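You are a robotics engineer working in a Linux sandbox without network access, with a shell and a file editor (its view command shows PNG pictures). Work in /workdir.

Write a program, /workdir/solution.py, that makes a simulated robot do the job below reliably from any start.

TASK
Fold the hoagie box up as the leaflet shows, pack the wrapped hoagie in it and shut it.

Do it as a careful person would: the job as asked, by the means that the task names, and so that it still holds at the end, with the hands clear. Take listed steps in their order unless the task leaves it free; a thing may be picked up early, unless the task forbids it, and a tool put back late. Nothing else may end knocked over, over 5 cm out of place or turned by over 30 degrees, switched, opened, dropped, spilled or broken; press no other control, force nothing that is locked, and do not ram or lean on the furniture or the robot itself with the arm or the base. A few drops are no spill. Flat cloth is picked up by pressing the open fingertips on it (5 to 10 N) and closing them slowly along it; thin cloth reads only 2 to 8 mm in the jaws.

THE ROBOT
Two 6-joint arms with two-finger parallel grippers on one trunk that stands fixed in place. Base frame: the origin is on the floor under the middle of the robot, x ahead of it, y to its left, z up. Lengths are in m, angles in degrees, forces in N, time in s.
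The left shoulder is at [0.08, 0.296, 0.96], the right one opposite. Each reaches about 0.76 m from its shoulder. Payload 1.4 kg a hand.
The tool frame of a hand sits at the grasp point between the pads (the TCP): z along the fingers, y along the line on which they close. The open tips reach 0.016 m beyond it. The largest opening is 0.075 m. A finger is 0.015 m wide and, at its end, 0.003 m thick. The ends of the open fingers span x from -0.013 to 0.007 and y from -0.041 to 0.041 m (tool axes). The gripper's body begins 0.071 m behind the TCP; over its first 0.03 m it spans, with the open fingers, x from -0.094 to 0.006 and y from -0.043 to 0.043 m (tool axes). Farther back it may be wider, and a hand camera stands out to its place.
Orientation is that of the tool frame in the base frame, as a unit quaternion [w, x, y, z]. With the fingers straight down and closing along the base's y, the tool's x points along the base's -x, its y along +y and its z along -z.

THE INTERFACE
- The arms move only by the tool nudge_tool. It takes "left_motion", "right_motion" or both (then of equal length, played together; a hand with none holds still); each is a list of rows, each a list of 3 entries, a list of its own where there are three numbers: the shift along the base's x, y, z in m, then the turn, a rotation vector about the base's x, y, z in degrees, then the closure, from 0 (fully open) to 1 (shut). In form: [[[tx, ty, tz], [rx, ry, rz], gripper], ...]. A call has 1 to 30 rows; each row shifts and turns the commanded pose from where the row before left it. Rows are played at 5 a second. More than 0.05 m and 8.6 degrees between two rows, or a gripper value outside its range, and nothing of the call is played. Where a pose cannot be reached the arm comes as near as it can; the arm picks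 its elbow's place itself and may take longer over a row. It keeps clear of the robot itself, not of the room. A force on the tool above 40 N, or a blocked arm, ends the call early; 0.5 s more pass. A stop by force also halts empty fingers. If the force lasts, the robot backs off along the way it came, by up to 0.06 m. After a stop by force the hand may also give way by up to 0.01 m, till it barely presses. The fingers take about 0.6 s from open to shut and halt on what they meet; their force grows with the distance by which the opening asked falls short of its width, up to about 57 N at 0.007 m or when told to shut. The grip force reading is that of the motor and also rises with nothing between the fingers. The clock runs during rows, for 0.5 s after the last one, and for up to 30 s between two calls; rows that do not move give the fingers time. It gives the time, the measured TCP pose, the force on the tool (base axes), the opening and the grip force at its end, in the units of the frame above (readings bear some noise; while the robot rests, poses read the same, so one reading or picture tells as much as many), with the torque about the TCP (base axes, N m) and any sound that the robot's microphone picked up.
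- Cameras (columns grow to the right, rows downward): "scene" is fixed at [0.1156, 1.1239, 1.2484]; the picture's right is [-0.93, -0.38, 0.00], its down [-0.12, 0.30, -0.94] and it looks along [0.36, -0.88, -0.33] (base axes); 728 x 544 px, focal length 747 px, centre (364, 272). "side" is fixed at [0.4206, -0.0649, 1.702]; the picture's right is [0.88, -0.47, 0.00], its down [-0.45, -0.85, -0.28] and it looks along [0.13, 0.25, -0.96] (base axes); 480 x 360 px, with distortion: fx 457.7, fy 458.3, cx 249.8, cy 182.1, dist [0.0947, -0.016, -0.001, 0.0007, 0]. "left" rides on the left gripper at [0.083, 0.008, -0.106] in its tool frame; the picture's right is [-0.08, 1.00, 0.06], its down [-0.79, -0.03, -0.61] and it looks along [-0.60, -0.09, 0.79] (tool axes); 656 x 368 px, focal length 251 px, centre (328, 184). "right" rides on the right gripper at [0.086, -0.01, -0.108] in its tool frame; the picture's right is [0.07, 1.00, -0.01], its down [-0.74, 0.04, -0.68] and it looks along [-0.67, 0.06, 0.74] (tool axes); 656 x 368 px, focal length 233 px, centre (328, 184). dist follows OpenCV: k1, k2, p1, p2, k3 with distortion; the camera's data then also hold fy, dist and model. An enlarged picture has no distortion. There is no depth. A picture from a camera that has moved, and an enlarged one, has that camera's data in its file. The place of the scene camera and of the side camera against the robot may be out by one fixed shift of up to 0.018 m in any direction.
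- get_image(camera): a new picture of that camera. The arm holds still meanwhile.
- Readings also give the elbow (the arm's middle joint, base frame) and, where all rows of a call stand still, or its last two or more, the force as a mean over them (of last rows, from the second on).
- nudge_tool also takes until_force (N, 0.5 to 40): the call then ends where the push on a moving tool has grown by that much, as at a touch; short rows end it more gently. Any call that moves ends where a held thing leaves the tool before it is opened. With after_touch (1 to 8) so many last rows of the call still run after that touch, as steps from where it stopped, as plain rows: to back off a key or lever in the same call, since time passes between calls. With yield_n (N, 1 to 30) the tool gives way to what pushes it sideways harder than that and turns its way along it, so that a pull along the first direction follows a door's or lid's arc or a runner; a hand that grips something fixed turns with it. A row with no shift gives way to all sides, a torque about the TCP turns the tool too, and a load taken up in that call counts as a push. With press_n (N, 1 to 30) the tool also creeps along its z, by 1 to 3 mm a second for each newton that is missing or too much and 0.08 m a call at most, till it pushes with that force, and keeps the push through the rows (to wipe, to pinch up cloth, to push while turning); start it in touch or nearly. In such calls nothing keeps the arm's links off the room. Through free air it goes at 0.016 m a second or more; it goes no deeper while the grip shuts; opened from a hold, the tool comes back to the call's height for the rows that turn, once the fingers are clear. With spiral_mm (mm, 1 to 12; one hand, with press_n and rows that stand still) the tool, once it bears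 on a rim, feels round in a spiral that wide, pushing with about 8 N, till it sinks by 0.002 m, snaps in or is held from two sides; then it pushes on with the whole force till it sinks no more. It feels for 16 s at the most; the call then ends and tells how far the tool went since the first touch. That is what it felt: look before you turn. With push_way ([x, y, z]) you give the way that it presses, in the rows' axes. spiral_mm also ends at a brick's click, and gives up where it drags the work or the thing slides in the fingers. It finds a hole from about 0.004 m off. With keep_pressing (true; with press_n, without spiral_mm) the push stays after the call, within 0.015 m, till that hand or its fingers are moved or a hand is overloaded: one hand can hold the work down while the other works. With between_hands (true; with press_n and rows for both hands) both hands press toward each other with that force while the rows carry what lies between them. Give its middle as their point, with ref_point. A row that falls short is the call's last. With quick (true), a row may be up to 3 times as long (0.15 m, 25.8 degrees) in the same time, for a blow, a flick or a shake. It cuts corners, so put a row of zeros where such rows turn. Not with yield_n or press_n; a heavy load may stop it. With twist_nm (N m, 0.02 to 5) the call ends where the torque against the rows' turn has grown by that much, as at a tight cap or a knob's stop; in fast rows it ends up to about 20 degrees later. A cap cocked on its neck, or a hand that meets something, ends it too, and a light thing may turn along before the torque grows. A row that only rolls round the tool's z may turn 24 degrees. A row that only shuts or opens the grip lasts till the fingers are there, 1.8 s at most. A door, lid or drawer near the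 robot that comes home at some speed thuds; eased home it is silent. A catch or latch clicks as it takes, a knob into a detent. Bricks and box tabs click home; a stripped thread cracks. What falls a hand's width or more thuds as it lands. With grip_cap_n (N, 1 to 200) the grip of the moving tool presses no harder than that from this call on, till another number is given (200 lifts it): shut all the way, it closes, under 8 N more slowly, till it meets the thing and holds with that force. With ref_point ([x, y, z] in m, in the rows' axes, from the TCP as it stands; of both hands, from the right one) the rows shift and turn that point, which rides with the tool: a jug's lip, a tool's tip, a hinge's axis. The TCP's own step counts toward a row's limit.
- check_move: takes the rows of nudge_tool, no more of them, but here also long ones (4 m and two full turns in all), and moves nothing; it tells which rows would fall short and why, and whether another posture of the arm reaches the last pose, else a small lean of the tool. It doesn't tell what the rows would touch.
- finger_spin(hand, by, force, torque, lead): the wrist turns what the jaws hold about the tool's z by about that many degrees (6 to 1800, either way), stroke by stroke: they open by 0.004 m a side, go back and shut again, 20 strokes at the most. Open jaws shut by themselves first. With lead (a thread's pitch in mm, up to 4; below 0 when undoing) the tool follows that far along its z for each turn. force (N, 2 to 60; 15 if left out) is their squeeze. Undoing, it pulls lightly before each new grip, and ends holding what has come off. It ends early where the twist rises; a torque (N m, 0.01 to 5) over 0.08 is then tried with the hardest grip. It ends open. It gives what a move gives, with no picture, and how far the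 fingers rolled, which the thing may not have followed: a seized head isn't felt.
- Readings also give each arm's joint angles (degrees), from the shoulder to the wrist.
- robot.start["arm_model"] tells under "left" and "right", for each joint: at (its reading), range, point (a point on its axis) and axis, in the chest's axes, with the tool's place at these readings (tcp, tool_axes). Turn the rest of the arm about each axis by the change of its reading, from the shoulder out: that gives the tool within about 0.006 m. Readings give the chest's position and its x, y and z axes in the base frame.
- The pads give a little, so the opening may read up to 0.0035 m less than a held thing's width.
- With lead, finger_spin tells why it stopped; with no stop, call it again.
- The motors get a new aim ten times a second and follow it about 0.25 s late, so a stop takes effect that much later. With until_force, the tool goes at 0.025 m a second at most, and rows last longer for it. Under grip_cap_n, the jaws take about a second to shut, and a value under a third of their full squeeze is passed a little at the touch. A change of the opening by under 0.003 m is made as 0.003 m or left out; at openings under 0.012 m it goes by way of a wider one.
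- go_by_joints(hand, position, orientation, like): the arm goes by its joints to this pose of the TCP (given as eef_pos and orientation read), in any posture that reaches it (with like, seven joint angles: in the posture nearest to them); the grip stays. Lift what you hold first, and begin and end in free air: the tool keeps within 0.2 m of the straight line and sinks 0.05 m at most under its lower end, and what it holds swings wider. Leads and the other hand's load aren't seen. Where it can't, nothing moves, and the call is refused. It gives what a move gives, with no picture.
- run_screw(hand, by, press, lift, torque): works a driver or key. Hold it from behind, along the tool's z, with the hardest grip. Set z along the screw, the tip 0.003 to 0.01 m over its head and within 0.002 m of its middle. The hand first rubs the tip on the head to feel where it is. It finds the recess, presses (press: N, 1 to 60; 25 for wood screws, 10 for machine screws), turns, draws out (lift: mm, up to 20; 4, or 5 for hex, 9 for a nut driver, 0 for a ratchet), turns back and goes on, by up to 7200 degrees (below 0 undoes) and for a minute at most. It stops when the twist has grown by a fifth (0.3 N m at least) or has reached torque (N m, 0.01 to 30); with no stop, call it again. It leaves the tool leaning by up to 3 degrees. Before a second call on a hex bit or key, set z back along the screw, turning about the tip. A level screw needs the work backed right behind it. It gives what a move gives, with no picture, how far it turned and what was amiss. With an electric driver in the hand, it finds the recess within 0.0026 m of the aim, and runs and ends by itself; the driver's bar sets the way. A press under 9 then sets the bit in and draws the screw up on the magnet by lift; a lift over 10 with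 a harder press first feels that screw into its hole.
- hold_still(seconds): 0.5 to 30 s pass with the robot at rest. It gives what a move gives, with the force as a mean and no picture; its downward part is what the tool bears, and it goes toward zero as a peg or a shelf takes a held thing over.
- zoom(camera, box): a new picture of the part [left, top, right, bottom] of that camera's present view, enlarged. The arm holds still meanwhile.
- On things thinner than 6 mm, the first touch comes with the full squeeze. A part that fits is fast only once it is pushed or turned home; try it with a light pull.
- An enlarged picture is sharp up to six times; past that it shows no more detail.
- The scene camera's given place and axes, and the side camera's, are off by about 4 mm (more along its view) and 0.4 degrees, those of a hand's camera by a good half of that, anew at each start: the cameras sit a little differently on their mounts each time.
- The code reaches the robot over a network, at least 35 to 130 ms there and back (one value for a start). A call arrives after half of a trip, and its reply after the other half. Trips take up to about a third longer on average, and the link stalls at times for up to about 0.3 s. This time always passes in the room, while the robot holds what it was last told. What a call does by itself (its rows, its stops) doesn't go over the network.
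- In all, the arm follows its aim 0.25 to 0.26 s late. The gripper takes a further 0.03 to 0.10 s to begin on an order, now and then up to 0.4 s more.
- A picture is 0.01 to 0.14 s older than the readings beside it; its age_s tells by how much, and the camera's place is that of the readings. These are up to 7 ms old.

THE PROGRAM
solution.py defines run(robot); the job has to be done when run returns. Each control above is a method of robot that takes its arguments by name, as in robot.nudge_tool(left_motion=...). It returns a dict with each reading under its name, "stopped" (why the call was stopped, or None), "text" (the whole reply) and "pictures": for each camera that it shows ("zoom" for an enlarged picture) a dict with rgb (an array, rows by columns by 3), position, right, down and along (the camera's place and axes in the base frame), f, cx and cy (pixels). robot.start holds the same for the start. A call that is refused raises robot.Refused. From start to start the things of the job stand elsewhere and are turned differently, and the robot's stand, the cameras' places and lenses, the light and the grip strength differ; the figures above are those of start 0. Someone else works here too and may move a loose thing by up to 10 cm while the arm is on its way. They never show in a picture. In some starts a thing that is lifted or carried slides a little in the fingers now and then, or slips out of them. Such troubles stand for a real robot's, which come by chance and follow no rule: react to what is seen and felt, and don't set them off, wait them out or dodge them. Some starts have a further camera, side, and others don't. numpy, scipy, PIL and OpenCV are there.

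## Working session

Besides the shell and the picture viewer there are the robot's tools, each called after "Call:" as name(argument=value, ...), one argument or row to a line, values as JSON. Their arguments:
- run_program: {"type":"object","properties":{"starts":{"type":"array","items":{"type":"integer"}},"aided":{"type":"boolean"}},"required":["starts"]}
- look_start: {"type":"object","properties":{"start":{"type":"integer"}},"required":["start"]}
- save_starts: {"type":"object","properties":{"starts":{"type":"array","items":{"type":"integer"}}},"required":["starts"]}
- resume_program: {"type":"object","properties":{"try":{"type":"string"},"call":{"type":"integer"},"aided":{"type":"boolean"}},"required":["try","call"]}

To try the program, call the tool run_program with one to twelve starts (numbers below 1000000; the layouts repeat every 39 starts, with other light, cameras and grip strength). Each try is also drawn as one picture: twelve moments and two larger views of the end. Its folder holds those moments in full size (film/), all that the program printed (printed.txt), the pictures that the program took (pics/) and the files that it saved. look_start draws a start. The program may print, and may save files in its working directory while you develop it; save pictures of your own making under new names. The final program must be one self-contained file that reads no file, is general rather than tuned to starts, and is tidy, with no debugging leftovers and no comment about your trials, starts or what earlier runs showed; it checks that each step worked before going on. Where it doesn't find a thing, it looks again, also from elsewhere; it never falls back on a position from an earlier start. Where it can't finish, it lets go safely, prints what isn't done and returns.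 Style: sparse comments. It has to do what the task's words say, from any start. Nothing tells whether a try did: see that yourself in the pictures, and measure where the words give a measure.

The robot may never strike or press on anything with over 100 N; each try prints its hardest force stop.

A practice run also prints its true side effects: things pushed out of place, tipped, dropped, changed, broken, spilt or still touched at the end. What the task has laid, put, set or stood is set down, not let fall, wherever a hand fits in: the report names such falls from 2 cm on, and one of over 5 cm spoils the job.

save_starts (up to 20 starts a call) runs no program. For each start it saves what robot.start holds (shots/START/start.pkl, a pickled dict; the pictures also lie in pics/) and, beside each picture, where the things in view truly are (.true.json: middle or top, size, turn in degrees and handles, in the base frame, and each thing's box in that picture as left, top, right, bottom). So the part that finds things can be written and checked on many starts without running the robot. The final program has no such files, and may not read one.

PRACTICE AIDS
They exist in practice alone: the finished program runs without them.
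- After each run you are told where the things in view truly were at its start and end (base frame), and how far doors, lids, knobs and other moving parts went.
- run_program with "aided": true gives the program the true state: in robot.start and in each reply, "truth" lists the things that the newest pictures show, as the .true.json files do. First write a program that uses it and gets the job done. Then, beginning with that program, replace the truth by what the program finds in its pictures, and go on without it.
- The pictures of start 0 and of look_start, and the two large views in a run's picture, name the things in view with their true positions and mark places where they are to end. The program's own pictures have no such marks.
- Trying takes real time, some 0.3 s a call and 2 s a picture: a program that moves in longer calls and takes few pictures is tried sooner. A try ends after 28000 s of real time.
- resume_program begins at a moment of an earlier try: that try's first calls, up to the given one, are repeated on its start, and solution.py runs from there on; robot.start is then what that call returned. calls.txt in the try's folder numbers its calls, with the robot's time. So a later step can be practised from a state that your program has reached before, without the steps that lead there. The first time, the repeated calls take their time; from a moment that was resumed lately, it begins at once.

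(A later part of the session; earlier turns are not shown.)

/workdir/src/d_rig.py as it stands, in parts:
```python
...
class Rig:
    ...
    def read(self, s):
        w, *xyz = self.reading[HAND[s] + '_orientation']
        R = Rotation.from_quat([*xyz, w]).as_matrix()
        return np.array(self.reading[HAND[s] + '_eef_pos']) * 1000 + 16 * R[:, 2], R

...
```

```bash
cd /workdir && cat src/a_geo.py src/b_arm.py src/c_vis.py src/d_rig.py src/e_job.py > /tmp/final.py && wc /tmp/final.py && python - <<'E'
import ast,re
s=open('/tmp/final.py').read()
t=ast.parse(s)
names=[]
for n in ast.walk(t):
    if isinstance(n,(ast.FunctionDef,ast.ClassDef)): names.append(n.name)
for n in t.body:
    if isinstance(n,ast.Assign):
        for x in n.targets:
            for y in ast.walk(x):
                if isinstance(y,ast.Name): names.append(y.id)
    if isinstance(n,(ast.Import,ast.ImportFrom)):
        for a in n.names: names.append(a.asname or a.name)
for n in sorted(set(names)):
    c=len(re.findall(r'\b'+re.escape(n)+r'\b',s))
    if c<2: print('unused',n)
E
grep -n "open(\|truth\|import \|print(" /tmp/final.py; ls runs | tail -3
```

```text
 1689 10075 76778 /tmp/final.py
unused __getitem__
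unused run
2:import re
3:from collections import namedtuple
4:from contextlib import suppress
5:from itertools import product
7:import cv2
8:import numpy as np
9:from scipy.linalg import block_diag
10:from scipy.optimize import minimize
11:from scipy.spatial.transform import Rotation
1687:            print(f"Stopped, as {reason}. Not done: {', '.join(name for name, *_ in STEPS[i:])}.")
1689:    print('The box is folded, packed and shut.')
108_start264
108_start269
108_start272
```

```bash
cd /workdir && cp /tmp/final.py solution.py && cp solution.py dev/final_109.py && python -c "import solution; print(solution.run)" && head -30 solution.py && tail -40 solution.py
```

```text
<function run at 0x7f7895609e40>
"""Fold the hoagie box, pack the hoagie and shut the lid. Lengths are in mm, angles in degrees."""
import re
from collections import namedtuple
from contextlib import suppress
from itertools import product

import cv2
import numpy as np
from scipy.linalg import block_diag
from scipy.optimize import minimize
from scipy.spatial.transform import Rotation

UP = np.array([0, 0, 1.])
DOWN = np.diag([-1., 1, -1])
HAND = {1: 'left', -1: 'right'}


def vec(*a):
    return np.array(a, float)


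def cs(a):
    return np.cos(np.radians(a)), np.sin(np.radians(a))


def unit(v):
    return v / np.maximum(np.linalg.norm(v, axis=-1, keepdims=True), 1e-9)


def rot(v):


def let_go(rig):
    """Put down what is held and draw both hands away."""
    if rig.carrying:
        here, rig.carrying = rig.at(-1), False
        rig.go(-1, shifted(here, (0, 0, 14 - here.p[2])), step=8)
    rig.holder, opened = 0, {s: gaping(rig.at(s), min(rig.opening(s) + 28, 75)) for s in HAND}
    rig.move({s: [pose] * 3 for s, pose in opened.items()})
    for s in sorted(HAND, key=lambda s: -opened[s].p[2]):
        rig.go(s, backed(opened[s], 60), shifted(backed(opened[s], 60), (0, 50, 40)), grip_cap_n=200)
        rig.watch(s)


def perform(rig, holder, step, *args):
    """Do one step; if it goes wrong, let go, look and begin it anew."""
    for attempt in range(3):
        try:
            if attempt:
                let_go(rig)
                if step is not survey:
                    rig.look()
            hold_with(rig, holder)
            return step(rig, *args)
        except Failed:
            if attempt == 2:
                raise


def run(robot):
    rig = Rig(robot)
    for i, (_, *step) in enumerate(STEPS):
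        try:
            perform(rig, *step)
        except (Failed, robot.Refused) as reason:
            with suppress(Failed, robot.Refused):
                let_go(rig)
            print(f"Stopped, as {reason}. Not done: {', '.join(name for name, *_ in STEPS[i:])}.")
            return
    print('The box is folded, packed and shut.')
```

Call:
run_program(
  starts=[274,276,278,279,280,282,284,286,287,288,289,290],
  aided=false,
)

```text
start 274: the program ran to its end; ended at 698 s after 546 calls; force stops 0; side effects: none; picture: runs/109_start274/film.png
truly, at the start (base frame, m): hoagie box middle [0.384, 0.119, 0.741], turned -91.0 degrees; wrapped hoagie middle [0.555, -0.118, 0.762], turned -33.0 degrees; hoagie box inside top [0.388, 0.119, 0.743], turned -91.0 degrees; hoagie box left front ear middle [0.305, 0.255, 0.741], turned to -0.0 degrees (shut 90.0, open 0.0); hoagie box left outer wall middle [0.386, 0.265, 0.741], turned to -0.0 degrees (shut 90.0, open 0.0); hoagie box left wall top middle [0.387, 0.299, 0.741], turned to 0.0 degrees (shut 90.0, open 0.0); hoagie box front wall middle [0.301, 0.12, 0.741], turned to -0.0 degrees (shut 90.0, open 0.0); hoagie box left inner wall middle [0.387, 0.332, 0.741], turned to 0.0 degrees (shut 90.0, open 0.0); hoagie box left back ear middle [0.468, 0.253, 0.741], turned to 0.0 degrees (shut 90.0, open 0.0); hoagie box back wall middle [0.467, 0.118, 0.741], turned to -0.0 degrees (shut 90.0, open 0.0); hoagie box left lid wing middle [0.551, 0.243, 0.741], turned to 0.0 degrees (shut 90.0, open 0.0); hoagie box right front ear middle [0.301, -0.015, 0.741], turned to -0.0 degrees (shut 90.0, open 0.0); hoagie box lid middle [0.549, 0.116, 0.741], turned to -0.0 degrees (shut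 90.0, open 0.0); hoagie box right outer wall middle [0.382, -0.028, 0.741], turned to 0.0 degrees (shut 90.0, open 0.0); hoagie box right back ear middle [0.464, -0.018, 0.741], turned to 0.0 degrees (shut 90.0, open 0.0); hoagie box right wall top middle [0.381, -0.062, 0.741], turned to 0.0 degrees (shut 90.0, open 0.0)
truly, at the end (base frame, m): hoagie box middle [0.385, 0.01, 0.741], turned -89.0 degrees; wrapped hoagie middle [0.383, 0.012, 0.765], turned 90.0 degrees; hoagie box inside top [0.389, 0.01, 0.743], turned -89.0 degrees; hoagie box right wall top middle [0.387, -0.103, 0.803], turned to 80.6 degrees (shut 90.0, open 0.0); hoagie box left wall top middle [0.383, 0.122, 0.803], turned to 80.2 degrees (shut 90.0, open 0.0); hoagie box right outer wall middle [0.387, -0.106, 0.772], turned to 89.6 degrees (shut 90.0, open 0.0); hoagie box right front ear middle [0.357, -0.103, 0.77], turned to 89.5 degrees (shut 90.0, open 0.0); hoagie box left outer wall middle [0.383, 0.126, 0.772], turned to 89.6 degrees (shut 90.0, open 0.0); hoagie box right inner wall middle [0.387, -0.099, 0.773], turned to 98.7 degrees (shut 90.0, open 0.0); hoagie box left front ear middle [0.353, 0.122, 0.77], turned to 89.5 degrees (shut 90.0, open 0.0); hoagie box right lid wing middle [0.388, -0.093, 0.778], turned to 94.9 degrees (shut 90.0, open 0.0); hoagie box left inner wall middle [0.383, 0.119, 0.773], turned to 99.1 degrees (shut 90.0, open 0.0); hoagie box left lid wing middle [0.384, 0.112, 0.778], turned to 95.1 degrees (shut 90.0, open 0.0); hoagie box right back ear middle [0.416, -0.102, 0.77], turned to 89.5 degrees (shut 90.0, open 0.0); hoagie box left back ear middle [0.412, 0.123, 0.77], turned to 89.5 degrees (shut 90.0, open 0.0); hoagie box lid middle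 [0.385, 0.01, 0.8], turned to 91.5 degrees (shut 90.0, open 0.0)
truly, parts that move: hoagie box left front ear turns from 90 (shut) to 0 (open) degrees: -0 at the start, -0 to 148.3 on the way, 89.5 at the end; hoagie box left outer wall turns from 90 (shut) to 0 (open) degrees: -0 at the start, -7.3 to 90.2 on the way, 89.6 at the end; hoagie box left wall top turns from 90 (shut) to 0 (open) degrees: 0 at the start, -1.4 to 83.7 on the way, 80.2 at the end; hoagie box front wall turns from 90 (shut) to 0 (open) degrees: -0 at the start, -8 to 108.1 on the way, 89.3 at the end; hoagie box left inner wall turns from 90 (shut) to 0 (open) degrees: 0 at the start, 0 to 110.2 on the way, 99.1 at the end; hoagie box left back ear turns from 90 (shut) to 0 (open) degrees: 0 at the start, -77.2 to 143.2 on the way, 89.5 at the end; hoagie box back wall turns from 90 (shut) to 0 (open) degrees: -0 at the start, -0.4 to 160.7 on the way, 91.1 at the end; hoagie box left lid wing turns from 90 (shut) to 0 (open) degrees: 0 at the start, -12.7 to 172 on the way, 95.1 at the end
The box is folded, packed and shut.

start 276: the program ran to its end; ended at 698 s after 550 calls; force stops 0; side effects: none; picture: runs/109_start276/film.png
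truly, at the start (base frame, m): hoagie box middle [0.407, 0.117, 0.746], turned -108.0 degrees; wrapped hoagie middle [0.565, -0.128, 0.767], turned 49.0 degrees; hoagie box inside top [0.411, 0.116, 0.748], turned -108.0 degrees; hoagie box front wall middle [0.328, 0.142, 0.746], turned to -0.0 degrees (shut 90.0, open 0.0); hoagie box left front ear middle [0.371, 0.271, 0.746], turned to -0.0 degrees (shut 90.0, open 0.0); hoagie box right front ear middle [0.288, 0.013, 0.746], turned to -0.0 degrees (shut 90.0, open 0.0); hoagie box left outer wall middle [0.452, 0.256, 0.746], turned to -0.0 degrees (shut 90.0, open 0.0); hoagie box right outer wall middle [0.362, -0.023, 0.746], turned to 0.0 degrees (shut 90.0, open 0.0); hoagie box back wall middle [0.486, 0.092, 0.746], turned to -0.0 degrees (shut 90.0, open 0.0); hoagie box left wall top middle [0.462, 0.289, 0.746], turned to 0.0 degrees (shut 90.0, open 0.0); hoagie box right wall top middle [0.352, -0.055, 0.746], turned to 0.0 degrees (shut 90.0, open 0.0); hoagie box left inner wall middle [0.472, 0.32, 0.746], turned to 0.0 degrees (shut 90.0, open 0.0); hoagie box left back ear middle [0.526, 0.221, 0.746], turned to 0.0 degrees (shut 90.0, open 0.0); hoagie box right back ear middle [0.443, -0.037, 0.746], turned to 0.0 degrees (shut 90.0, open 0.0); hoagie box right inner wall middle [0.342, -0.087, 0.746], turned to 0.0 degrees (shut 90.0, open 0.0); hoagie box lid middle [0.564, 0.067, 0.746], turned to -0.0 degrees (shut 90.0, open 0.0)
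truly, at the end (base frame, m): hoagie box middle [0.382, -0.006, 0.746], turned -86.0 degrees; wrapped hoagie middle [0.387, 0.003, 0.77], turned 90.0 degrees; hoagie box right wall top middle [0.389, -0.118, 0.808], turned to 81.3 degrees (shut 90.0, open 0.0); hoagie box left wall top middle [0.375, 0.107, 0.808], turned to 80.7 degrees (shut 90.0, open 0.0); hoagie box right outer wall middle [0.389, -0.122, 0.777], turned to 89.6 degrees (shut 90.0, open 0.0); hoagie box left outer wall middle [0.375, 0.11, 0.777], turned to 89.6 degrees (shut 90.0, open 0.0); hoagie box right inner wall middle [0.389, -0.115, 0.778], turned to 98.0 degrees (shut 90.0, open 0.0); hoagie box left front ear middle [0.345, 0.105, 0.776], turned to 89.5 degrees (shut 90.0, open 0.0); hoagie box right lid wing middle [0.389, -0.108, 0.783], turned to 94.1 degrees (shut 90.0, open 0.0); hoagie box left inner wall middle [0.375, 0.103, 0.778], turned to 98.6 degrees (shut 90.0, open 0.0); hoagie box left lid wing middle [0.377, 0.096, 0.783], turned to 96.0 degrees (shut 90.0, open 0.0); hoagie box right back ear middle [0.418, -0.116, 0.775], turned to 89.5 degrees (shut 90.0, open 0.0); hoagie box left back ear middle [0.404, 0.108, 0.775], turned to 89.5 degrees (shut 90.0, open 0.0); hoagie box lid middle [0.382, -0.006, 0.805], turned to 91.5 degrees (shut 90.0, open 0.0); hoagie box front wall middle [0.329, -0.009, 0.777], turned to 89.3 degrees (shut 90.0, open 0.0); hoagie box tuck flap middle [0.332, -0.009, 0.775], turned to 88.1 degrees (shut 90.0, open 0.0)
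truly, parts that move: hoagie box front wall turns from 90 (shut) to 0 (open) degrees: -0 at the start, -8.2 to 108 on the way, 89.3 at the end; hoagie box left front ear turns from 90 (shut) to 0 (open) degrees: -0 at the start, -0 to 146.5 on the way, 89.5 at the end; hoagie box right front ear turns from 90 (shut) to 0 (open) degrees: -0 at the start, -0 to 148.4 on the way, 89.5 at the end; hoagie box left outer wall turns from 90 (shut) to 0 (open) degrees: -0 at the start, -7 to 90.4 on the way, 89.6 at the end; hoagie box right outer wall turns from 90 (shut) to 0 (open) degrees: 0 at the start, -2.1 to 90 on the way, 89.6 at the end; hoagie box back wall turns from 90 (shut) to 0 (open) degrees: -0 at the start, -1.5 to 158.3 on the way, 91.1 at the end; hoagie box left wall top turns from 90 (shut) to 0 (open) degrees: 0 at the start, -1.1 to 87.2 on the way, 80.7 at the end; hoagie box right wall top turns from 90 (shut) to 0 (open) degrees: 0 at the start, -2.7 to 96.1 on the way, 81.3 at the end
The box is folded, packed and shut.

start 278: the program ran to its end; ended at 682 s after 554 calls; force stops 0; side effects: none; picture: runs/109_start278/film.png
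truly, at the start (base frame, m): hoagie box middle [0.408, 0.059, 0.733], turned -77.0 degrees; wrapped hoagie middle [0.61, -0.22, 0.754], turned -4.0 degrees; hoagie box inside top [0.412, 0.06, 0.734], turned -77.0 degrees; hoagie box left front ear middle [0.297, 0.172, 0.733], turned to -0.0 degrees (shut 90.0, open 0.0); hoagie box front wall middle [0.327, 0.04, 0.733], turned to -0.0 degrees (shut 90.0, open 0.0); hoagie box left outer wall middle [0.374, 0.201, 0.733], turned to -0.0 degrees (shut 90.0, open 0.0); hoagie box left wall top middle [0.366, 0.234, 0.733], turned to 0.0 degrees (shut 90.0, open 0.0); hoagie box left inner wall middle [0.359, 0.267, 0.733], turned to 0.0 degrees (shut 90.0, open 0.0); hoagie box left back ear middle [0.456, 0.209, 0.733], turned to 0.0 degrees (shut 90.0, open 0.0); hoagie box back wall middle [0.489, 0.078, 0.733], turned to -0.0 degrees (shut 90.0, open 0.0); hoagie box right front ear middle [0.359, -0.092, 0.733], turned to -0.0 degrees (shut 90.0, open 0.0); hoagie box left lid wing middle [0.539, 0.22, 0.733], turned to 0.0 degrees (shut 90.0, open 0.0); hoagie box right outer wall middle [0.441, -0.084, 0.733], turned to 0.0 degrees (shut 90.0, open 0.0); hoagie box lid middle [0.568, 0.096, 0.733], turned to -0.0 degrees (shut 90.0, open 0.0); hoagie box right back ear middle [0.518, -0.054, 0.733], turned to 0.0 degrees (shut 90.0, open 0.0); hoagie box right wall top middle [0.449, -0.117, 0.733], turned to 0.0 degrees (shut 90.0, open 0.0)
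truly, at the end (base frame, m): hoagie box middle [0.387, 0.005, 0.733], turned -87.0 degrees; wrapped hoagie middle [0.386, 0.007, 0.757], turned 91.0 degrees; hoagie box inside top [0.391, 0.005, 0.734], turned -87.0 degrees; hoagie box right wall top middle [0.393, -0.107, 0.794], turned to 80.2 degrees (shut 90.0, open 0.0); hoagie box left wall top middle [0.381, 0.118, 0.794], turned to 80.7 degrees (shut 90.0, open 0.0); hoagie box right outer wall middle [0.393, -0.111, 0.764], turned to 89.6 degrees (shut 90.0, open 0.0); hoagie box right front ear middle [0.363, -0.109, 0.762], turned to 89.5 degrees (shut 90.0, open 0.0); hoagie box right inner wall middle [0.392, -0.104, 0.765], turned to 99.0 degrees (shut 90.0, open 0.0); hoagie box right lid wing middle [0.393, -0.097, 0.769], turned to 95.4 degrees (shut 90.0, open 0.0); hoagie box left outer wall middle [0.38, 0.121, 0.764], turned to 89.6 degrees (shut 90.0, open 0.0); hoagie box left front ear middle [0.351, 0.116, 0.762], turned to 89.5 degrees (shut 90.0, open 0.0); hoagie box left inner wall middle [0.381, 0.114, 0.765], turned to 98.5 degrees (shut 90.0, open 0.0); hoagie box right back ear middle [0.421, -0.106, 0.761], turned to 89.5 degrees (shut 90.0, open 0.0); hoagie box left lid wing middle [0.382, 0.108, 0.769], turned to 94.9 degrees (shut 90.0, open 0.0); hoagie box left back ear middle [0.409, 0.119, 0.761], turned to 89.5 degrees (shut 90.0, open 0.0); hoagie box lid middle [0.387, 0.005, 0.791], turned to 91.5 degrees (shut 90.0, open 0.0)
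truly, parts that move: hoagie box left front ear turns from 90 (shut) to 0 (open) degrees: -0 at the start, -0 to 151.6 on the way, 89.5 at the end; hoagie box front wall turns from 90 (shut) to 0 (open) degrees: -0 at the start, -6.8 to 108.5 on the way, 89.3 at the end; hoagie box left outer wall turns from 90 (shut) to 0 (open) degrees: -0 at the start, -5 to 90.2 on the way, 89.6 at the end; hoagie box left wall top turns from 90 (shut) to 0 (open) degrees: 0 at the start, -2.3 to 97.9 on the way, 80.7 at the end; hoagie box left inner wall turns from 90 (shut) to 0 (open) degrees: 0 at the start, 0 to 106.9 on the way, 98.5 at the end; hoagie box left back ear turns from 90 (shut) to 0 (open) degrees: 0 at the start, -75.5 to 144.1 on the way, 89.5 at the end; hoagie box back wall turns from 90 (shut) to 0 (open) degrees: -0 at the start, -0.4 to 160.2 on the way, 91.1 at the end; hoagie box right front ear turns from 90 (shut) to 0 (open) degrees: -0 at the start, -0 to 149.7 on the way, 89.5 at the end
The box is folded, packed and shut.

start 279: the program ran to its end; ended at 696 s after 545 calls; force stops 0; side effects: none; picture: runs/109_start279/film.png
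truly, at the start (base frame, m): hoagie box middle [0.473, 0.012, 0.733], turned -97.0 degrees; wrapped hoagie middle [0.642, -0.208, 0.754], turned -35.0 degrees; hoagie box inside top [0.477, 0.011, 0.735], turned -97.0 degrees; hoagie box right inner wall middle [0.447, -0.2, 0.733], turned to 0.0 degrees (shut 90.0, open 0.0); hoagie box front wall middle [0.391, 0.022, 0.733], turned to -0.0 degrees (shut 90.0, open 0.0); hoagie box left front ear middle [0.409, 0.156, 0.733], turned to -0.0 degrees (shut 90.0, open 0.0); hoagie box right wall top middle [0.451, -0.167, 0.733], turned to 0.0 degrees (shut 90.0, open 0.0); hoagie box right front ear middle [0.376, -0.113, 0.733], turned to -0.0 degrees (shut 90.0, open 0.0); hoagie box right outer wall middle [0.455, -0.134, 0.733], turned to 0.0 degrees (shut 90.0, open 0.0); hoagie box left outer wall middle [0.492, 0.157, 0.733], turned to -0.0 degrees (shut 90.0, open 0.0); hoagie box right back ear middle [0.538, -0.133, 0.733], turned to 0.0 degrees (shut 90.0, open 0.0); hoagie box left wall top middle [0.496, 0.191, 0.733], turned to 0.0 degrees (shut 90.0, open 0.0); hoagie box left inner wall middle [0.5, 0.224, 0.733], turned to 0.0 degrees (shut 90.0, open 0.0); hoagie box left back ear middle [0.571, 0.136, 0.733], turned to 0.0 degrees (shut 90.0, open 0.0); hoagie box back wall middle [0.556, 0.002, 0.733], turned to -0.0 degrees (shut 90.0, open 0.0); hoagie box right lid wing middle [0.621, -0.134, 0.733], turned to 0.0 degrees (shut 90.0, open 0.0)
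truly, at the end (base frame, m): hoagie box middle [0.393, 0.0, 0.733], turned -88.0 degrees; wrapped hoagie middle [0.393, 0.002, 0.758], turned 91.0 degrees; hoagie box inside top [0.397, 0.001, 0.735], turned -88.0 degrees; hoagie box right wall top middle [0.396, -0.112, 0.795], turned to 80.4 degrees (shut 90.0, open 0.0); hoagie box left wall top middle [0.389, 0.113, 0.795], turned to 80.2 degrees (shut 90.0, open 0.0); hoagie box right outer wall middle [0.396, -0.116, 0.764], turned to 89.6 degrees (shut 90.0, open 0.0); hoagie box right front ear middle [0.366, -0.113, 0.763], turned to 89.5 degrees (shut 90.0, open 0.0); hoagie box right inner wall middle [0.396, -0.108, 0.766], turned to 98.8 degrees (shut 90.0, open 0.0); hoagie box right lid wing middle [0.397, -0.102, 0.77], turned to 95.5 degrees (shut 90.0, open 0.0); hoagie box left outer wall middle [0.389, 0.116, 0.764], turned to 89.6 degrees (shut 90.0, open 0.0); hoagie box left front ear middle [0.359, 0.112, 0.763], turned to 89.5 degrees (shut 90.0, open 0.0); hoagie box left inner wall middle [0.389, 0.109, 0.766], turned to 99.0 degrees (shut 90.0, open 0.0); hoagie box left lid wing middle [0.391, 0.102, 0.77], turned to 98.4 degrees (shut 90.0, open 0.0); hoagie box right back ear middle [0.425, -0.111, 0.762], turned to 89.5 degrees (shut 90.0, open 0.0); hoagie box left back ear middle [0.418, 0.114, 0.762], turned to 89.5 degrees (shut 90.0, open 0.0); hoagie box lid middle [0.393, 0.0, 0.792], turned to 91.5 degrees (shut 90.0, open 0.0)
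truly, parts that move: hoagie box right inner wall turns from 90 (shut) to 0 (open) degrees: 0 at the start, 0 to 109.3 on the way, 98.8 at the end; hoagie box front wall turns from 90 (shut) to 0 (open) degrees: -0 at the start, -7.2 to 107.8 on the way, 89.3 at the end; hoagie box left front ear turns from 90 (shut) to 0 (open) degrees: -0 at the start, -0 to 144.7 on the way, 89.5 at the end; hoagie box right wall top turns from 90 (shut) to 0 (open) degrees: 0 at the start, -1.1 to 96 on the way, 80.4 at the end; hoagie box right front ear turns from 90 (shut) to 0 (open) degrees: -0 at the start, -0 to 150.6 on the way, 89.5 at the end; hoagie box right outer wall turns from 90 (shut) to 0 (open) degrees: 0 at the start, -4.5 to 90.2 on the way, 89.6 at the end; hoagie box left outer wall turns from 90 (shut) to 0 (open) degrees: -0 at the start, -7 to 90 on the way, 89.6 at the end; hoagie box right back ear turns from 90 (shut) to 0 (open) degrees: 0 at the start, -77.7 to 146.8 on the way, 89.5 at the end
The box is folded, packed and shut.

start 280: the program ran to its end; ended at 747 s after 578 calls; force stops 0; side effects: none; picture: runs/109_start280/film.png
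truly, at the start (base frame, m): hoagie box middle [0.407, 0.092, 0.744], turned -76.0 degrees; wrapped hoagie middle [0.566, -0.234, 0.765], turned 12.0 degrees; hoagie box inside top [0.41, 0.093, 0.745], turned -76.0 degrees; hoagie box front wall middle [0.326, 0.072, 0.744], turned to -0.0 degrees (shut 90.0, open 0.0); hoagie box left front ear middle [0.296, 0.204, 0.744], turned to -0.0 degrees (shut 90.0, open 0.0); hoagie box left outer wall middle [0.372, 0.234, 0.744], turned to -0.0 degrees (shut 90.0, open 0.0); hoagie box left wall top middle [0.364, 0.267, 0.744], turned to 0.0 degrees (shut 90.0, open 0.0); hoagie box left inner wall middle [0.357, 0.3, 0.744], turned to 0.0 degrees (shut 90.0, open 0.0); hoagie box right front ear middle [0.359, -0.059, 0.744], turned to -0.0 degrees (shut 90.0, open 0.0); hoagie box back wall middle [0.487, 0.111, 0.744], turned to -0.0 degrees (shut 90.0, open 0.0); hoagie box left back ear middle [0.454, 0.243, 0.744], turned to 0.0 degrees (shut 90.0, open 0.0); hoagie box right outer wall middle [0.441, -0.051, 0.744], turned to 0.0 degrees (shut 90.0, open 0.0); hoagie box right wall top middle [0.449, -0.084, 0.744], turned to 0.0 degrees (shut 90.0, open 0.0); hoagie box right back ear middle [0.518, -0.021, 0.744], turned to 0.0 degrees (shut 90.0, open 0.0); hoagie box right inner wall middle [0.457, -0.116, 0.744], turned to 0.0 degrees (shut 90.0, open 0.0); hoagie box lid middle [0.567, 0.13, 0.744], turned to -0.0 degrees (shut 90.0, open 0.0)
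truly, at the end (base frame, m): hoagie box middle [0.386, 0.007, 0.744], turned -85.0 degrees; wrapped hoagie middle [0.385, 0.004, 0.768], turned 94.0 degrees; hoagie box right wall top middle [0.397, -0.105, 0.806], turned to 80.2 degrees (shut 90.0, open 0.0); hoagie box left wall top middle [0.376, 0.119, 0.805], turned to 81.1 degrees (shut 90.0, open 0.0); hoagie box right outer wall middle [0.397, -0.108, 0.775], turned to 89.6 degrees (shut 90.0, open 0.0); hoagie box right front ear middle [0.367, -0.108, 0.773], turned to 89.5 degrees (shut 90.0, open 0.0); hoagie box left outer wall middle [0.376, 0.123, 0.775], turned to 89.6 degrees (shut 90.0, open 0.0); hoagie box right inner wall middle [0.396, -0.101, 0.776], turned to 99.0 degrees (shut 90.0, open 0.0); hoagie box left front ear middle [0.346, 0.117, 0.773], turned to 89.5 degrees (shut 90.0, open 0.0); hoagie box right lid wing middle [0.397, -0.094, 0.78], turned to 95.9 degrees (shut 90.0, open 0.0); hoagie box left inner wall middle [0.377, 0.116, 0.776], turned to 98.1 degrees (shut 90.0, open 0.0); hoagie box left lid wing middle [0.378, 0.109, 0.78], turned to 95.0 degrees (shut 90.0, open 0.0); hoagie box right back ear middle [0.425, -0.102, 0.773], turned to 89.5 degrees (shut 90.0, open 0.0); hoagie box left back ear middle [0.405, 0.122, 0.773], turned to 89.5 degrees (shut 90.0, open 0.0); hoagie box lid middle [0.387, 0.007, 0.803], turned to 91.5 degrees (shut 90.0, open 0.0); hoagie box front wall middle [0.334, 0.002, 0.774], turned to 89.3 degrees (shut 90.0, open 0.0)
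truly, parts that move: hoagie box front wall turns from 90 (shut) to 0 (open) degrees: -0 at the start, -5.7 to 107.8 on the way, 89.3 at the end; hoagie box left front ear turns from 90 (shut) to 0 (open) degrees: -0 at the start, -0 to 146 on the way, 89.5 at the end; hoagie box left outer wall turns from 90 (shut) to 0 (open) degrees: -0 at the start, -6.5 to 89.9 on the way, 89.6 at the end; hoagie box left wall top turns from 90 (shut) to 0 (open) degrees: 0 at the start, -1.1 to 85.9 on the way, 81.1 at the end; hoagie box left inner wall turns from 90 (shut) to 0 (open) degrees: 0 at the start, 0 to 109.5 on the way, 98.1 at the end; hoagie box right front ear turns from 90 (shut) to 0 (open) degrees: -0 at the start, -0 to 144.7 on the way, 89.5 at the end; hoagie box back wall turns from 90 (shut) to 0 (open) degrees: -0 at the start, -0.4 to 160 on the way, 91.1 at the end; hoagie box left back ear turns from 90 (shut) to 0 (open) degrees: 0 at the start, -75 to 143.3 on the way, 89.5 at the end
The box is folded, packed and shut.

start 282: the program ran to its end; ended at 706 s after 550 calls; force stops 0; side effects: none; picture: runs/109_start282/film.png
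truly, at the start (base frame, m): hoagie box middle [0.408, 0.237, 0.737], turned -105.0 degrees; wrapped hoagie middle [0.598, 0.008, 0.758], turned -7.0 degrees; hoagie box inside top [0.411, 0.236, 0.738], turned -105.0 degrees; hoagie box front wall middle [0.328, 0.259, 0.737], turned to -0.0 degrees (shut 90.0, open 0.0); hoagie box left front ear middle [0.365, 0.39, 0.737], turned to -0.0 degrees (shut 90.0, open 0.0); hoagie box left outer wall middle [0.446, 0.379, 0.737], turned to -0.0 degrees (shut 90.0, open 0.0); hoagie box right front ear middle [0.293, 0.128, 0.737], turned to -0.0 degrees (shut 90.0, open 0.0); hoagie box left wall top middle [0.455, 0.411, 0.737], turned to 0.0 degrees (shut 90.0, open 0.0); hoagie box back wall middle [0.488, 0.216, 0.737], turned to -0.0 degrees (shut 90.0, open 0.0); hoagie box left inner wall middle [0.464, 0.444, 0.737], turned to 0.0 degrees (shut 90.0, open 0.0); hoagie box right outer wall middle [0.369, 0.096, 0.737], turned to 0.0 degrees (shut 90.0, open 0.0); hoagie box left back ear middle [0.522, 0.347, 0.737], turned to 0.0 degrees (shut 90.0, open 0.0); hoagie box right wall top middle [0.36, 0.063, 0.737], turned to 0.0 degrees (shut 90.0, open 0.0); hoagie box right back ear middle [0.451, 0.085, 0.737], turned to 0.0 degrees (shut 90.0, open 0.0); hoagie box right inner wall middle [0.351, 0.031, 0.737], turned to 0.0 degrees (shut 90.0, open 0.0); hoagie box lid middle [0.566, 0.194, 0.737], turned to -0.0 degrees (shut 90.0, open 0.0)
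truly, at the end (base frame, m): hoagie box middle [0.396, 0.013, 0.737], turned -89.0 degrees; wrapped hoagie middle [0.392, 0.016, 0.761], turned 89.0 degrees; hoagie box inside top [0.4, 0.013, 0.738], turned -89.0 degrees; hoagie box right wall top middle [0.398, -0.1, 0.798], turned to 80.2 degrees (shut 90.0, open 0.0); hoagie box left wall top middle [0.393, 0.126, 0.798], turned to 81.4 degrees (shut 90.0, open 0.0); hoagie box right outer wall middle [0.398, -0.103, 0.767], turned to 89.6 degrees (shut 90.0, open 0.0); hoagie box left outer wall middle [0.393, 0.129, 0.767], turned to 89.6 degrees (shut 90.0, open 0.0); hoagie box right front ear middle [0.368, -0.1, 0.766], turned to 89.5 degrees (shut 90.0, open 0.0); hoagie box left front ear middle [0.364, 0.125, 0.766], turned to 89.5 degrees (shut 90.0, open 0.0); hoagie box right inner wall middle [0.398, -0.096, 0.769], turned to 99.0 degrees (shut 90.0, open 0.0); hoagie box left inner wall middle [0.393, 0.122, 0.769], turned to 97.9 degrees (shut 90.0, open 0.0); hoagie box right lid wing middle [0.399, -0.09, 0.773], turned to 94.6 degrees (shut 90.0, open 0.0); hoagie box left lid wing middle [0.395, 0.116, 0.773], turned to 94.7 degrees (shut 90.0, open 0.0); hoagie box right back ear middle [0.427, -0.099, 0.765], turned to 89.5 degrees (shut 90.0, open 0.0); hoagie box left back ear middle [0.422, 0.126, 0.765], turned to 89.5 degrees (shut 90.0, open 0.0); hoagie box lid middle [0.396, 0.013, 0.795], turned to 91.5 degrees (shut 90.0, open 0.0)
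truly, parts that move: hoagie box front wall turns from 90 (shut) to 0 (open) degrees: -0 at the start, -8 to 108.3 on the way, 89.3 at the end; hoagie box left front ear turns from 90 (shut) to 0 (open) degrees: -0 at the start, -0 to 149 on the way, 89.5 at the end; hoagie box left outer wall turns from 90 (shut) to 0 (open) degrees: -0 at the start, -8.6 to 90.4 on the way, 89.6 at the end; hoagie box right front ear turns from 90 (shut) to 0 (open) degrees: -0 at the start, -0 to 149.8 on the way, 89.5 at the end; hoagie box left wall top turns from 90 (shut) to 0 (open) degrees: 0 at the start, -0.9 to 92.5 on the way, 81.4 at the end; hoagie box back wall turns from 90 (shut) to 0 (open) degrees: -0 at the start, -0.4 to 160.9 on the way, 91.1 at the end; hoagie box left inner wall turns from 90 (shut) to 0 (open) degrees: 0 at the start, 0 to 109.5 on the way, 97.9 at the end; hoagie box right outer wall turns from 90 (shut) to 0 (open) degrees: 0 at the start, -4.4 to 90.4 on the way, 89.6 at the end
The box is folded, packed and shut.

start 284: the program ran to its end; ended at 709 s after 578 calls; force stops 0; side effects: none; picture: runs/109_start284/film.png
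truly, at the start (base frame, m): hoagie box middle [0.4, 0.027, 0.732], turned -113.0 degrees; wrapped hoagie middle [0.602, -0.233, 0.753], turned -24.0 degrees; hoagie box inside top [0.404, 0.025, 0.734], turned -113.0 degrees; hoagie box front wall middle [0.324, 0.059, 0.732], turned to -0.0 degrees (shut 90.0, open 0.0); hoagie box left front ear middle [0.377, 0.183, 0.732], turned to -0.0 degrees (shut 90.0, open 0.0); hoagie box left outer wall middle [0.457, 0.162, 0.732], turned to -0.0 degrees (shut 90.0, open 0.0); hoagie box left wall top middle [0.47, 0.193, 0.732], turned to 0.0 degrees (shut 90.0, open 0.0); hoagie box right front ear middle [0.272, -0.066, 0.732], turned to -0.0 degrees (shut 90.0, open 0.0); hoagie box back wall middle [0.477, -0.006, 0.732], turned to -0.0 degrees (shut 90.0, open 0.0); hoagie box left inner wall middle [0.483, 0.224, 0.732], turned to 0.0 degrees (shut 90.0, open 0.0); hoagie box left back ear middle [0.528, 0.12, 0.732], turned to 0.0 degrees (shut 90.0, open 0.0); hoagie box right outer wall middle [0.343, -0.108, 0.732], turned to 0.0 degrees (shut 90.0, open 0.0); hoagie box right wall top middle [0.33, -0.139, 0.732], turned to 0.0 degrees (shut 90.0, open 0.0); hoagie box right back ear middle [0.422, -0.13, 0.732], turned to 0.0 degrees (shut 90.0, open 0.0); hoagie box lid middle [0.551, -0.037, 0.732], turned to -0.0 degrees (shut 90.0, open 0.0); hoagie box right inner wall middle [0.317, -0.17, 0.732], turned to 0.0 degrees (shut 90.0, open 0.0)
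truly, at the end (base frame, m): hoagie box middle [0.384, 0.005, 0.732], turned -88.0 degrees; wrapped hoagie middle [0.385, 0.005, 0.756], turned 91.0 degrees; hoagie box inside top [0.388, 0.005, 0.734], turned -88.0 degrees; hoagie box right wall top middle [0.389, -0.107, 0.794], turned to 79.8 degrees (shut 90.0, open 0.0); hoagie box left wall top middle [0.379, 0.118, 0.794], turned to 80.6 degrees (shut 90.0, open 0.0); hoagie box right outer wall middle [0.389, -0.111, 0.763], turned to 89.6 degrees (shut 90.0, open 0.0); hoagie box right front ear middle [0.359, -0.109, 0.762], turned to 89.5 degrees (shut 90.0, open 0.0); hoagie box left outer wall middle [0.379, 0.121, 0.763], turned to 89.6 degrees (shut 90.0, open 0.0); hoagie box right inner wall middle [0.389, -0.104, 0.764], turned to 99.5 degrees (shut 90.0, open 0.0); hoagie box left front ear middle [0.35, 0.116, 0.762], turned to 89.5 degrees (shut 90.0, open 0.0); hoagie box right lid wing middle [0.39, -0.098, 0.769], turned to 94.4 degrees (shut 90.0, open 0.0); hoagie box left inner wall middle [0.38, 0.114, 0.764], turned to 98.7 degrees (shut 90.0, open 0.0); hoagie box left lid wing middle [0.381, 0.106, 0.769], turned to 98.7 degrees (shut 90.0, open 0.0); hoagie box right back ear middle [0.418, -0.106, 0.761], turned to 89.5 degrees (shut 90.0, open 0.0); hoagie box left back ear middle [0.408, 0.119, 0.761], turned to 89.5 degrees (shut 90.0, open 0.0); hoagie box lid middle [0.385, 0.005, 0.791], turned to 91.5 degrees (shut 90.0, open 0.0)
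truly, parts that move: hoagie box front wall turns from 90 (shut) to 0 (open) degrees: -0 at the start, -6.9 to 108.1 on the way, 89.3 at the end; hoagie box left front ear turns from 90 (shut) to 0 (open) degrees: -0 at the start, -0 to 147 on the way, 89.5 at the end; hoagie box left outer wall turns from 90 (shut) to 0 (open) degrees: -0 at the start, -5.5 to 90 on the way, 89.6 at the end; hoagie box left wall top turns from 90 (shut) to 0 (open) degrees: 0 at the start, -2.4 to 84.8 on the way, 80.6 at the end; hoagie box right front ear turns from 90 (shut) to 0 (open) degrees: -0 at the start, -0 to 152.4 on the way, 89.5 at the end; hoagie box back wall turns from 90 (shut) to 0 (open) degrees: -0 at the start, -0.4 to 160.4 on the way, 91.1 at the end; hoagie box left inner wall turns from 90 (shut) to 0 (open) degrees: 0 at the start, 0 to 110.8 on the way, 98.7 at the end; hoagie box left back ear turns from 90 (shut) to 0 (open) degrees: 0 at the start, -76.1 to 146.8 on the way, 89.5 at the end
The box is folded, packed and shut.

start 286: the program ran to its end; ended at 705 s after 538 calls; force stops 0; side effects: none; picture: runs/109_start286/film.png
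truly, at the start (base frame, m): hoagie box middle [0.395, 0.207, 0.744], turned -96.0 degrees; wrapped hoagie middle [0.634, -0.041, 0.765], turned 8.0 degrees; hoagie box inside top [0.399, 0.207, 0.745], turned -96.0 degrees; hoagie box front wall middle [0.312, 0.216, 0.744], turned to -0.0 degrees (shut 90.0, open 0.0); hoagie box left front ear middle [0.327, 0.35, 0.744], turned to -0.0 degrees (shut 90.0, open 0.0); hoagie box left outer wall middle [0.409, 0.353, 0.744], turned to -0.0 degrees (shut 90.0, open 0.0); hoagie box left wall top middle [0.412, 0.387, 0.744], turned to 0.0 degrees (shut 90.0, open 0.0); hoagie box right front ear middle [0.3, 0.081, 0.744], turned to -0.0 degrees (shut 90.0, open 0.0); hoagie box left inner wall middle [0.415, 0.42, 0.744], turned to 0.0 degrees (shut 90.0, open 0.0); hoagie box back wall middle [0.477, 0.199, 0.744], turned to -0.0 degrees (shut 90.0, open 0.0); hoagie box left back ear middle [0.489, 0.334, 0.744], turned to 0.0 degrees (shut 90.0, open 0.0); hoagie box right outer wall middle [0.38, 0.062, 0.744], turned to 0.0 degrees (shut 90.0, open 0.0); hoagie box right wall top middle [0.377, 0.028, 0.744], turned to 0.0 degrees (shut 90.0, open 0.0); hoagie box right back ear middle [0.463, 0.065, 0.744], turned to 0.0 degrees (shut 90.0, open 0.0); hoagie box lid middle [0.558, 0.191, 0.744], turned to -0.0 degrees (shut 90.0, open 0.0); hoagie box left lid wing middle [0.571, 0.318, 0.744], turned to 0.0 degrees (shut 90.0, open 0.0)
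truly, at the end (base frame, m): hoagie box middle [0.382, 0.005, 0.744], turned -88.0 degrees; wrapped hoagie middle [0.378, 0.009, 0.768], turned 90.0 degrees; hoagie box inside top [0.386, 0.005, 0.745], turned -88.0 degrees; hoagie box right wall top middle [0.386, -0.108, 0.806], turned to 80.5 degrees (shut 90.0, open 0.0); hoagie box left wall top middle [0.379, 0.118, 0.806], turned to 80.4 degrees (shut 90.0, open 0.0); hoagie box right outer wall middle [0.386, -0.111, 0.775], turned to 89.6 degrees (shut 90.0, open 0.0); hoagie box right front ear middle [0.356, -0.109, 0.773], turned to 89.5 degrees (shut 90.0, open 0.0); hoagie box right inner wall middle [0.385, -0.104, 0.776], turned to 98.7 degrees (shut 90.0, open 0.0); hoagie box left outer wall middle [0.379, 0.121, 0.775], turned to 89.6 degrees (shut 90.0, open 0.0); hoagie box right lid wing middle [0.386, -0.097, 0.78], turned to 95.1 degrees (shut 90.0, open 0.0); hoagie box left front ear middle [0.349, 0.117, 0.773], turned to 89.5 degrees (shut 90.0, open 0.0); hoagie box left inner wall middle [0.379, 0.114, 0.776], turned to 98.8 degrees (shut 90.0, open 0.0); hoagie box left lid wing middle [0.38, 0.107, 0.781], turned to 95.5 degrees (shut 90.0, open 0.0); hoagie box right back ear middle [0.414, -0.107, 0.773], turned to 89.5 degrees (shut 90.0, open 0.0); hoagie box left back ear middle [0.407, 0.118, 0.773], turned to 89.5 degrees (shut 90.0, open 0.0); hoagie box lid middle [0.382, 0.005, 0.803], turned to 91.5 degrees (shut 90.0, open 0.0)
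truly, parts that move: hoagie box front wall turns from 90 (shut) to 0 (open) degrees: -0 at the start, -7.3 to 108.1 on the way, 89.3 at the end; hoagie box left front ear turns from 90 (shut) to 0 (open) degrees: -0 at the start, -0 to 149 on the way, 89.5 at the end; hoagie box left outer wall turns from 90 (shut) to 0 (open) degrees: -0 at the start, -5 to 90.2 on the way, 89.6 at the end; hoagie box left wall top turns from 90 (shut) to 0 (open) degrees: 0 at the start, -3.1 to 97.9 on the way, 80.4 at the end; hoagie box right front ear turns from 90 (shut) to 0 (open) degrees: -0 at the start, -0 to 151.5 on the way, 89.5 at the end; hoagie box left inner wall turns from 90 (shut) to 0 (open) degrees: 0 at the start, -0.2 to 109.2 on the way, 98.8 at the end; hoagie box back wall turns from 90 (shut) to 0 (open) degrees: -0 at the start, -0.5 to 160.7 on the way, 91.1 at the end; hoagie box left back ear turns from 90 (shut) to 0 (open) degrees: 0 at the start, -77.3 to 148.8 on the way, 89.5 at the end
The box is folded, packed and shut.

start 287: the program ran to its end; ended at 728 s after 568 calls; force stops 0; side effects: none; picture: runs/109_start287/film.png
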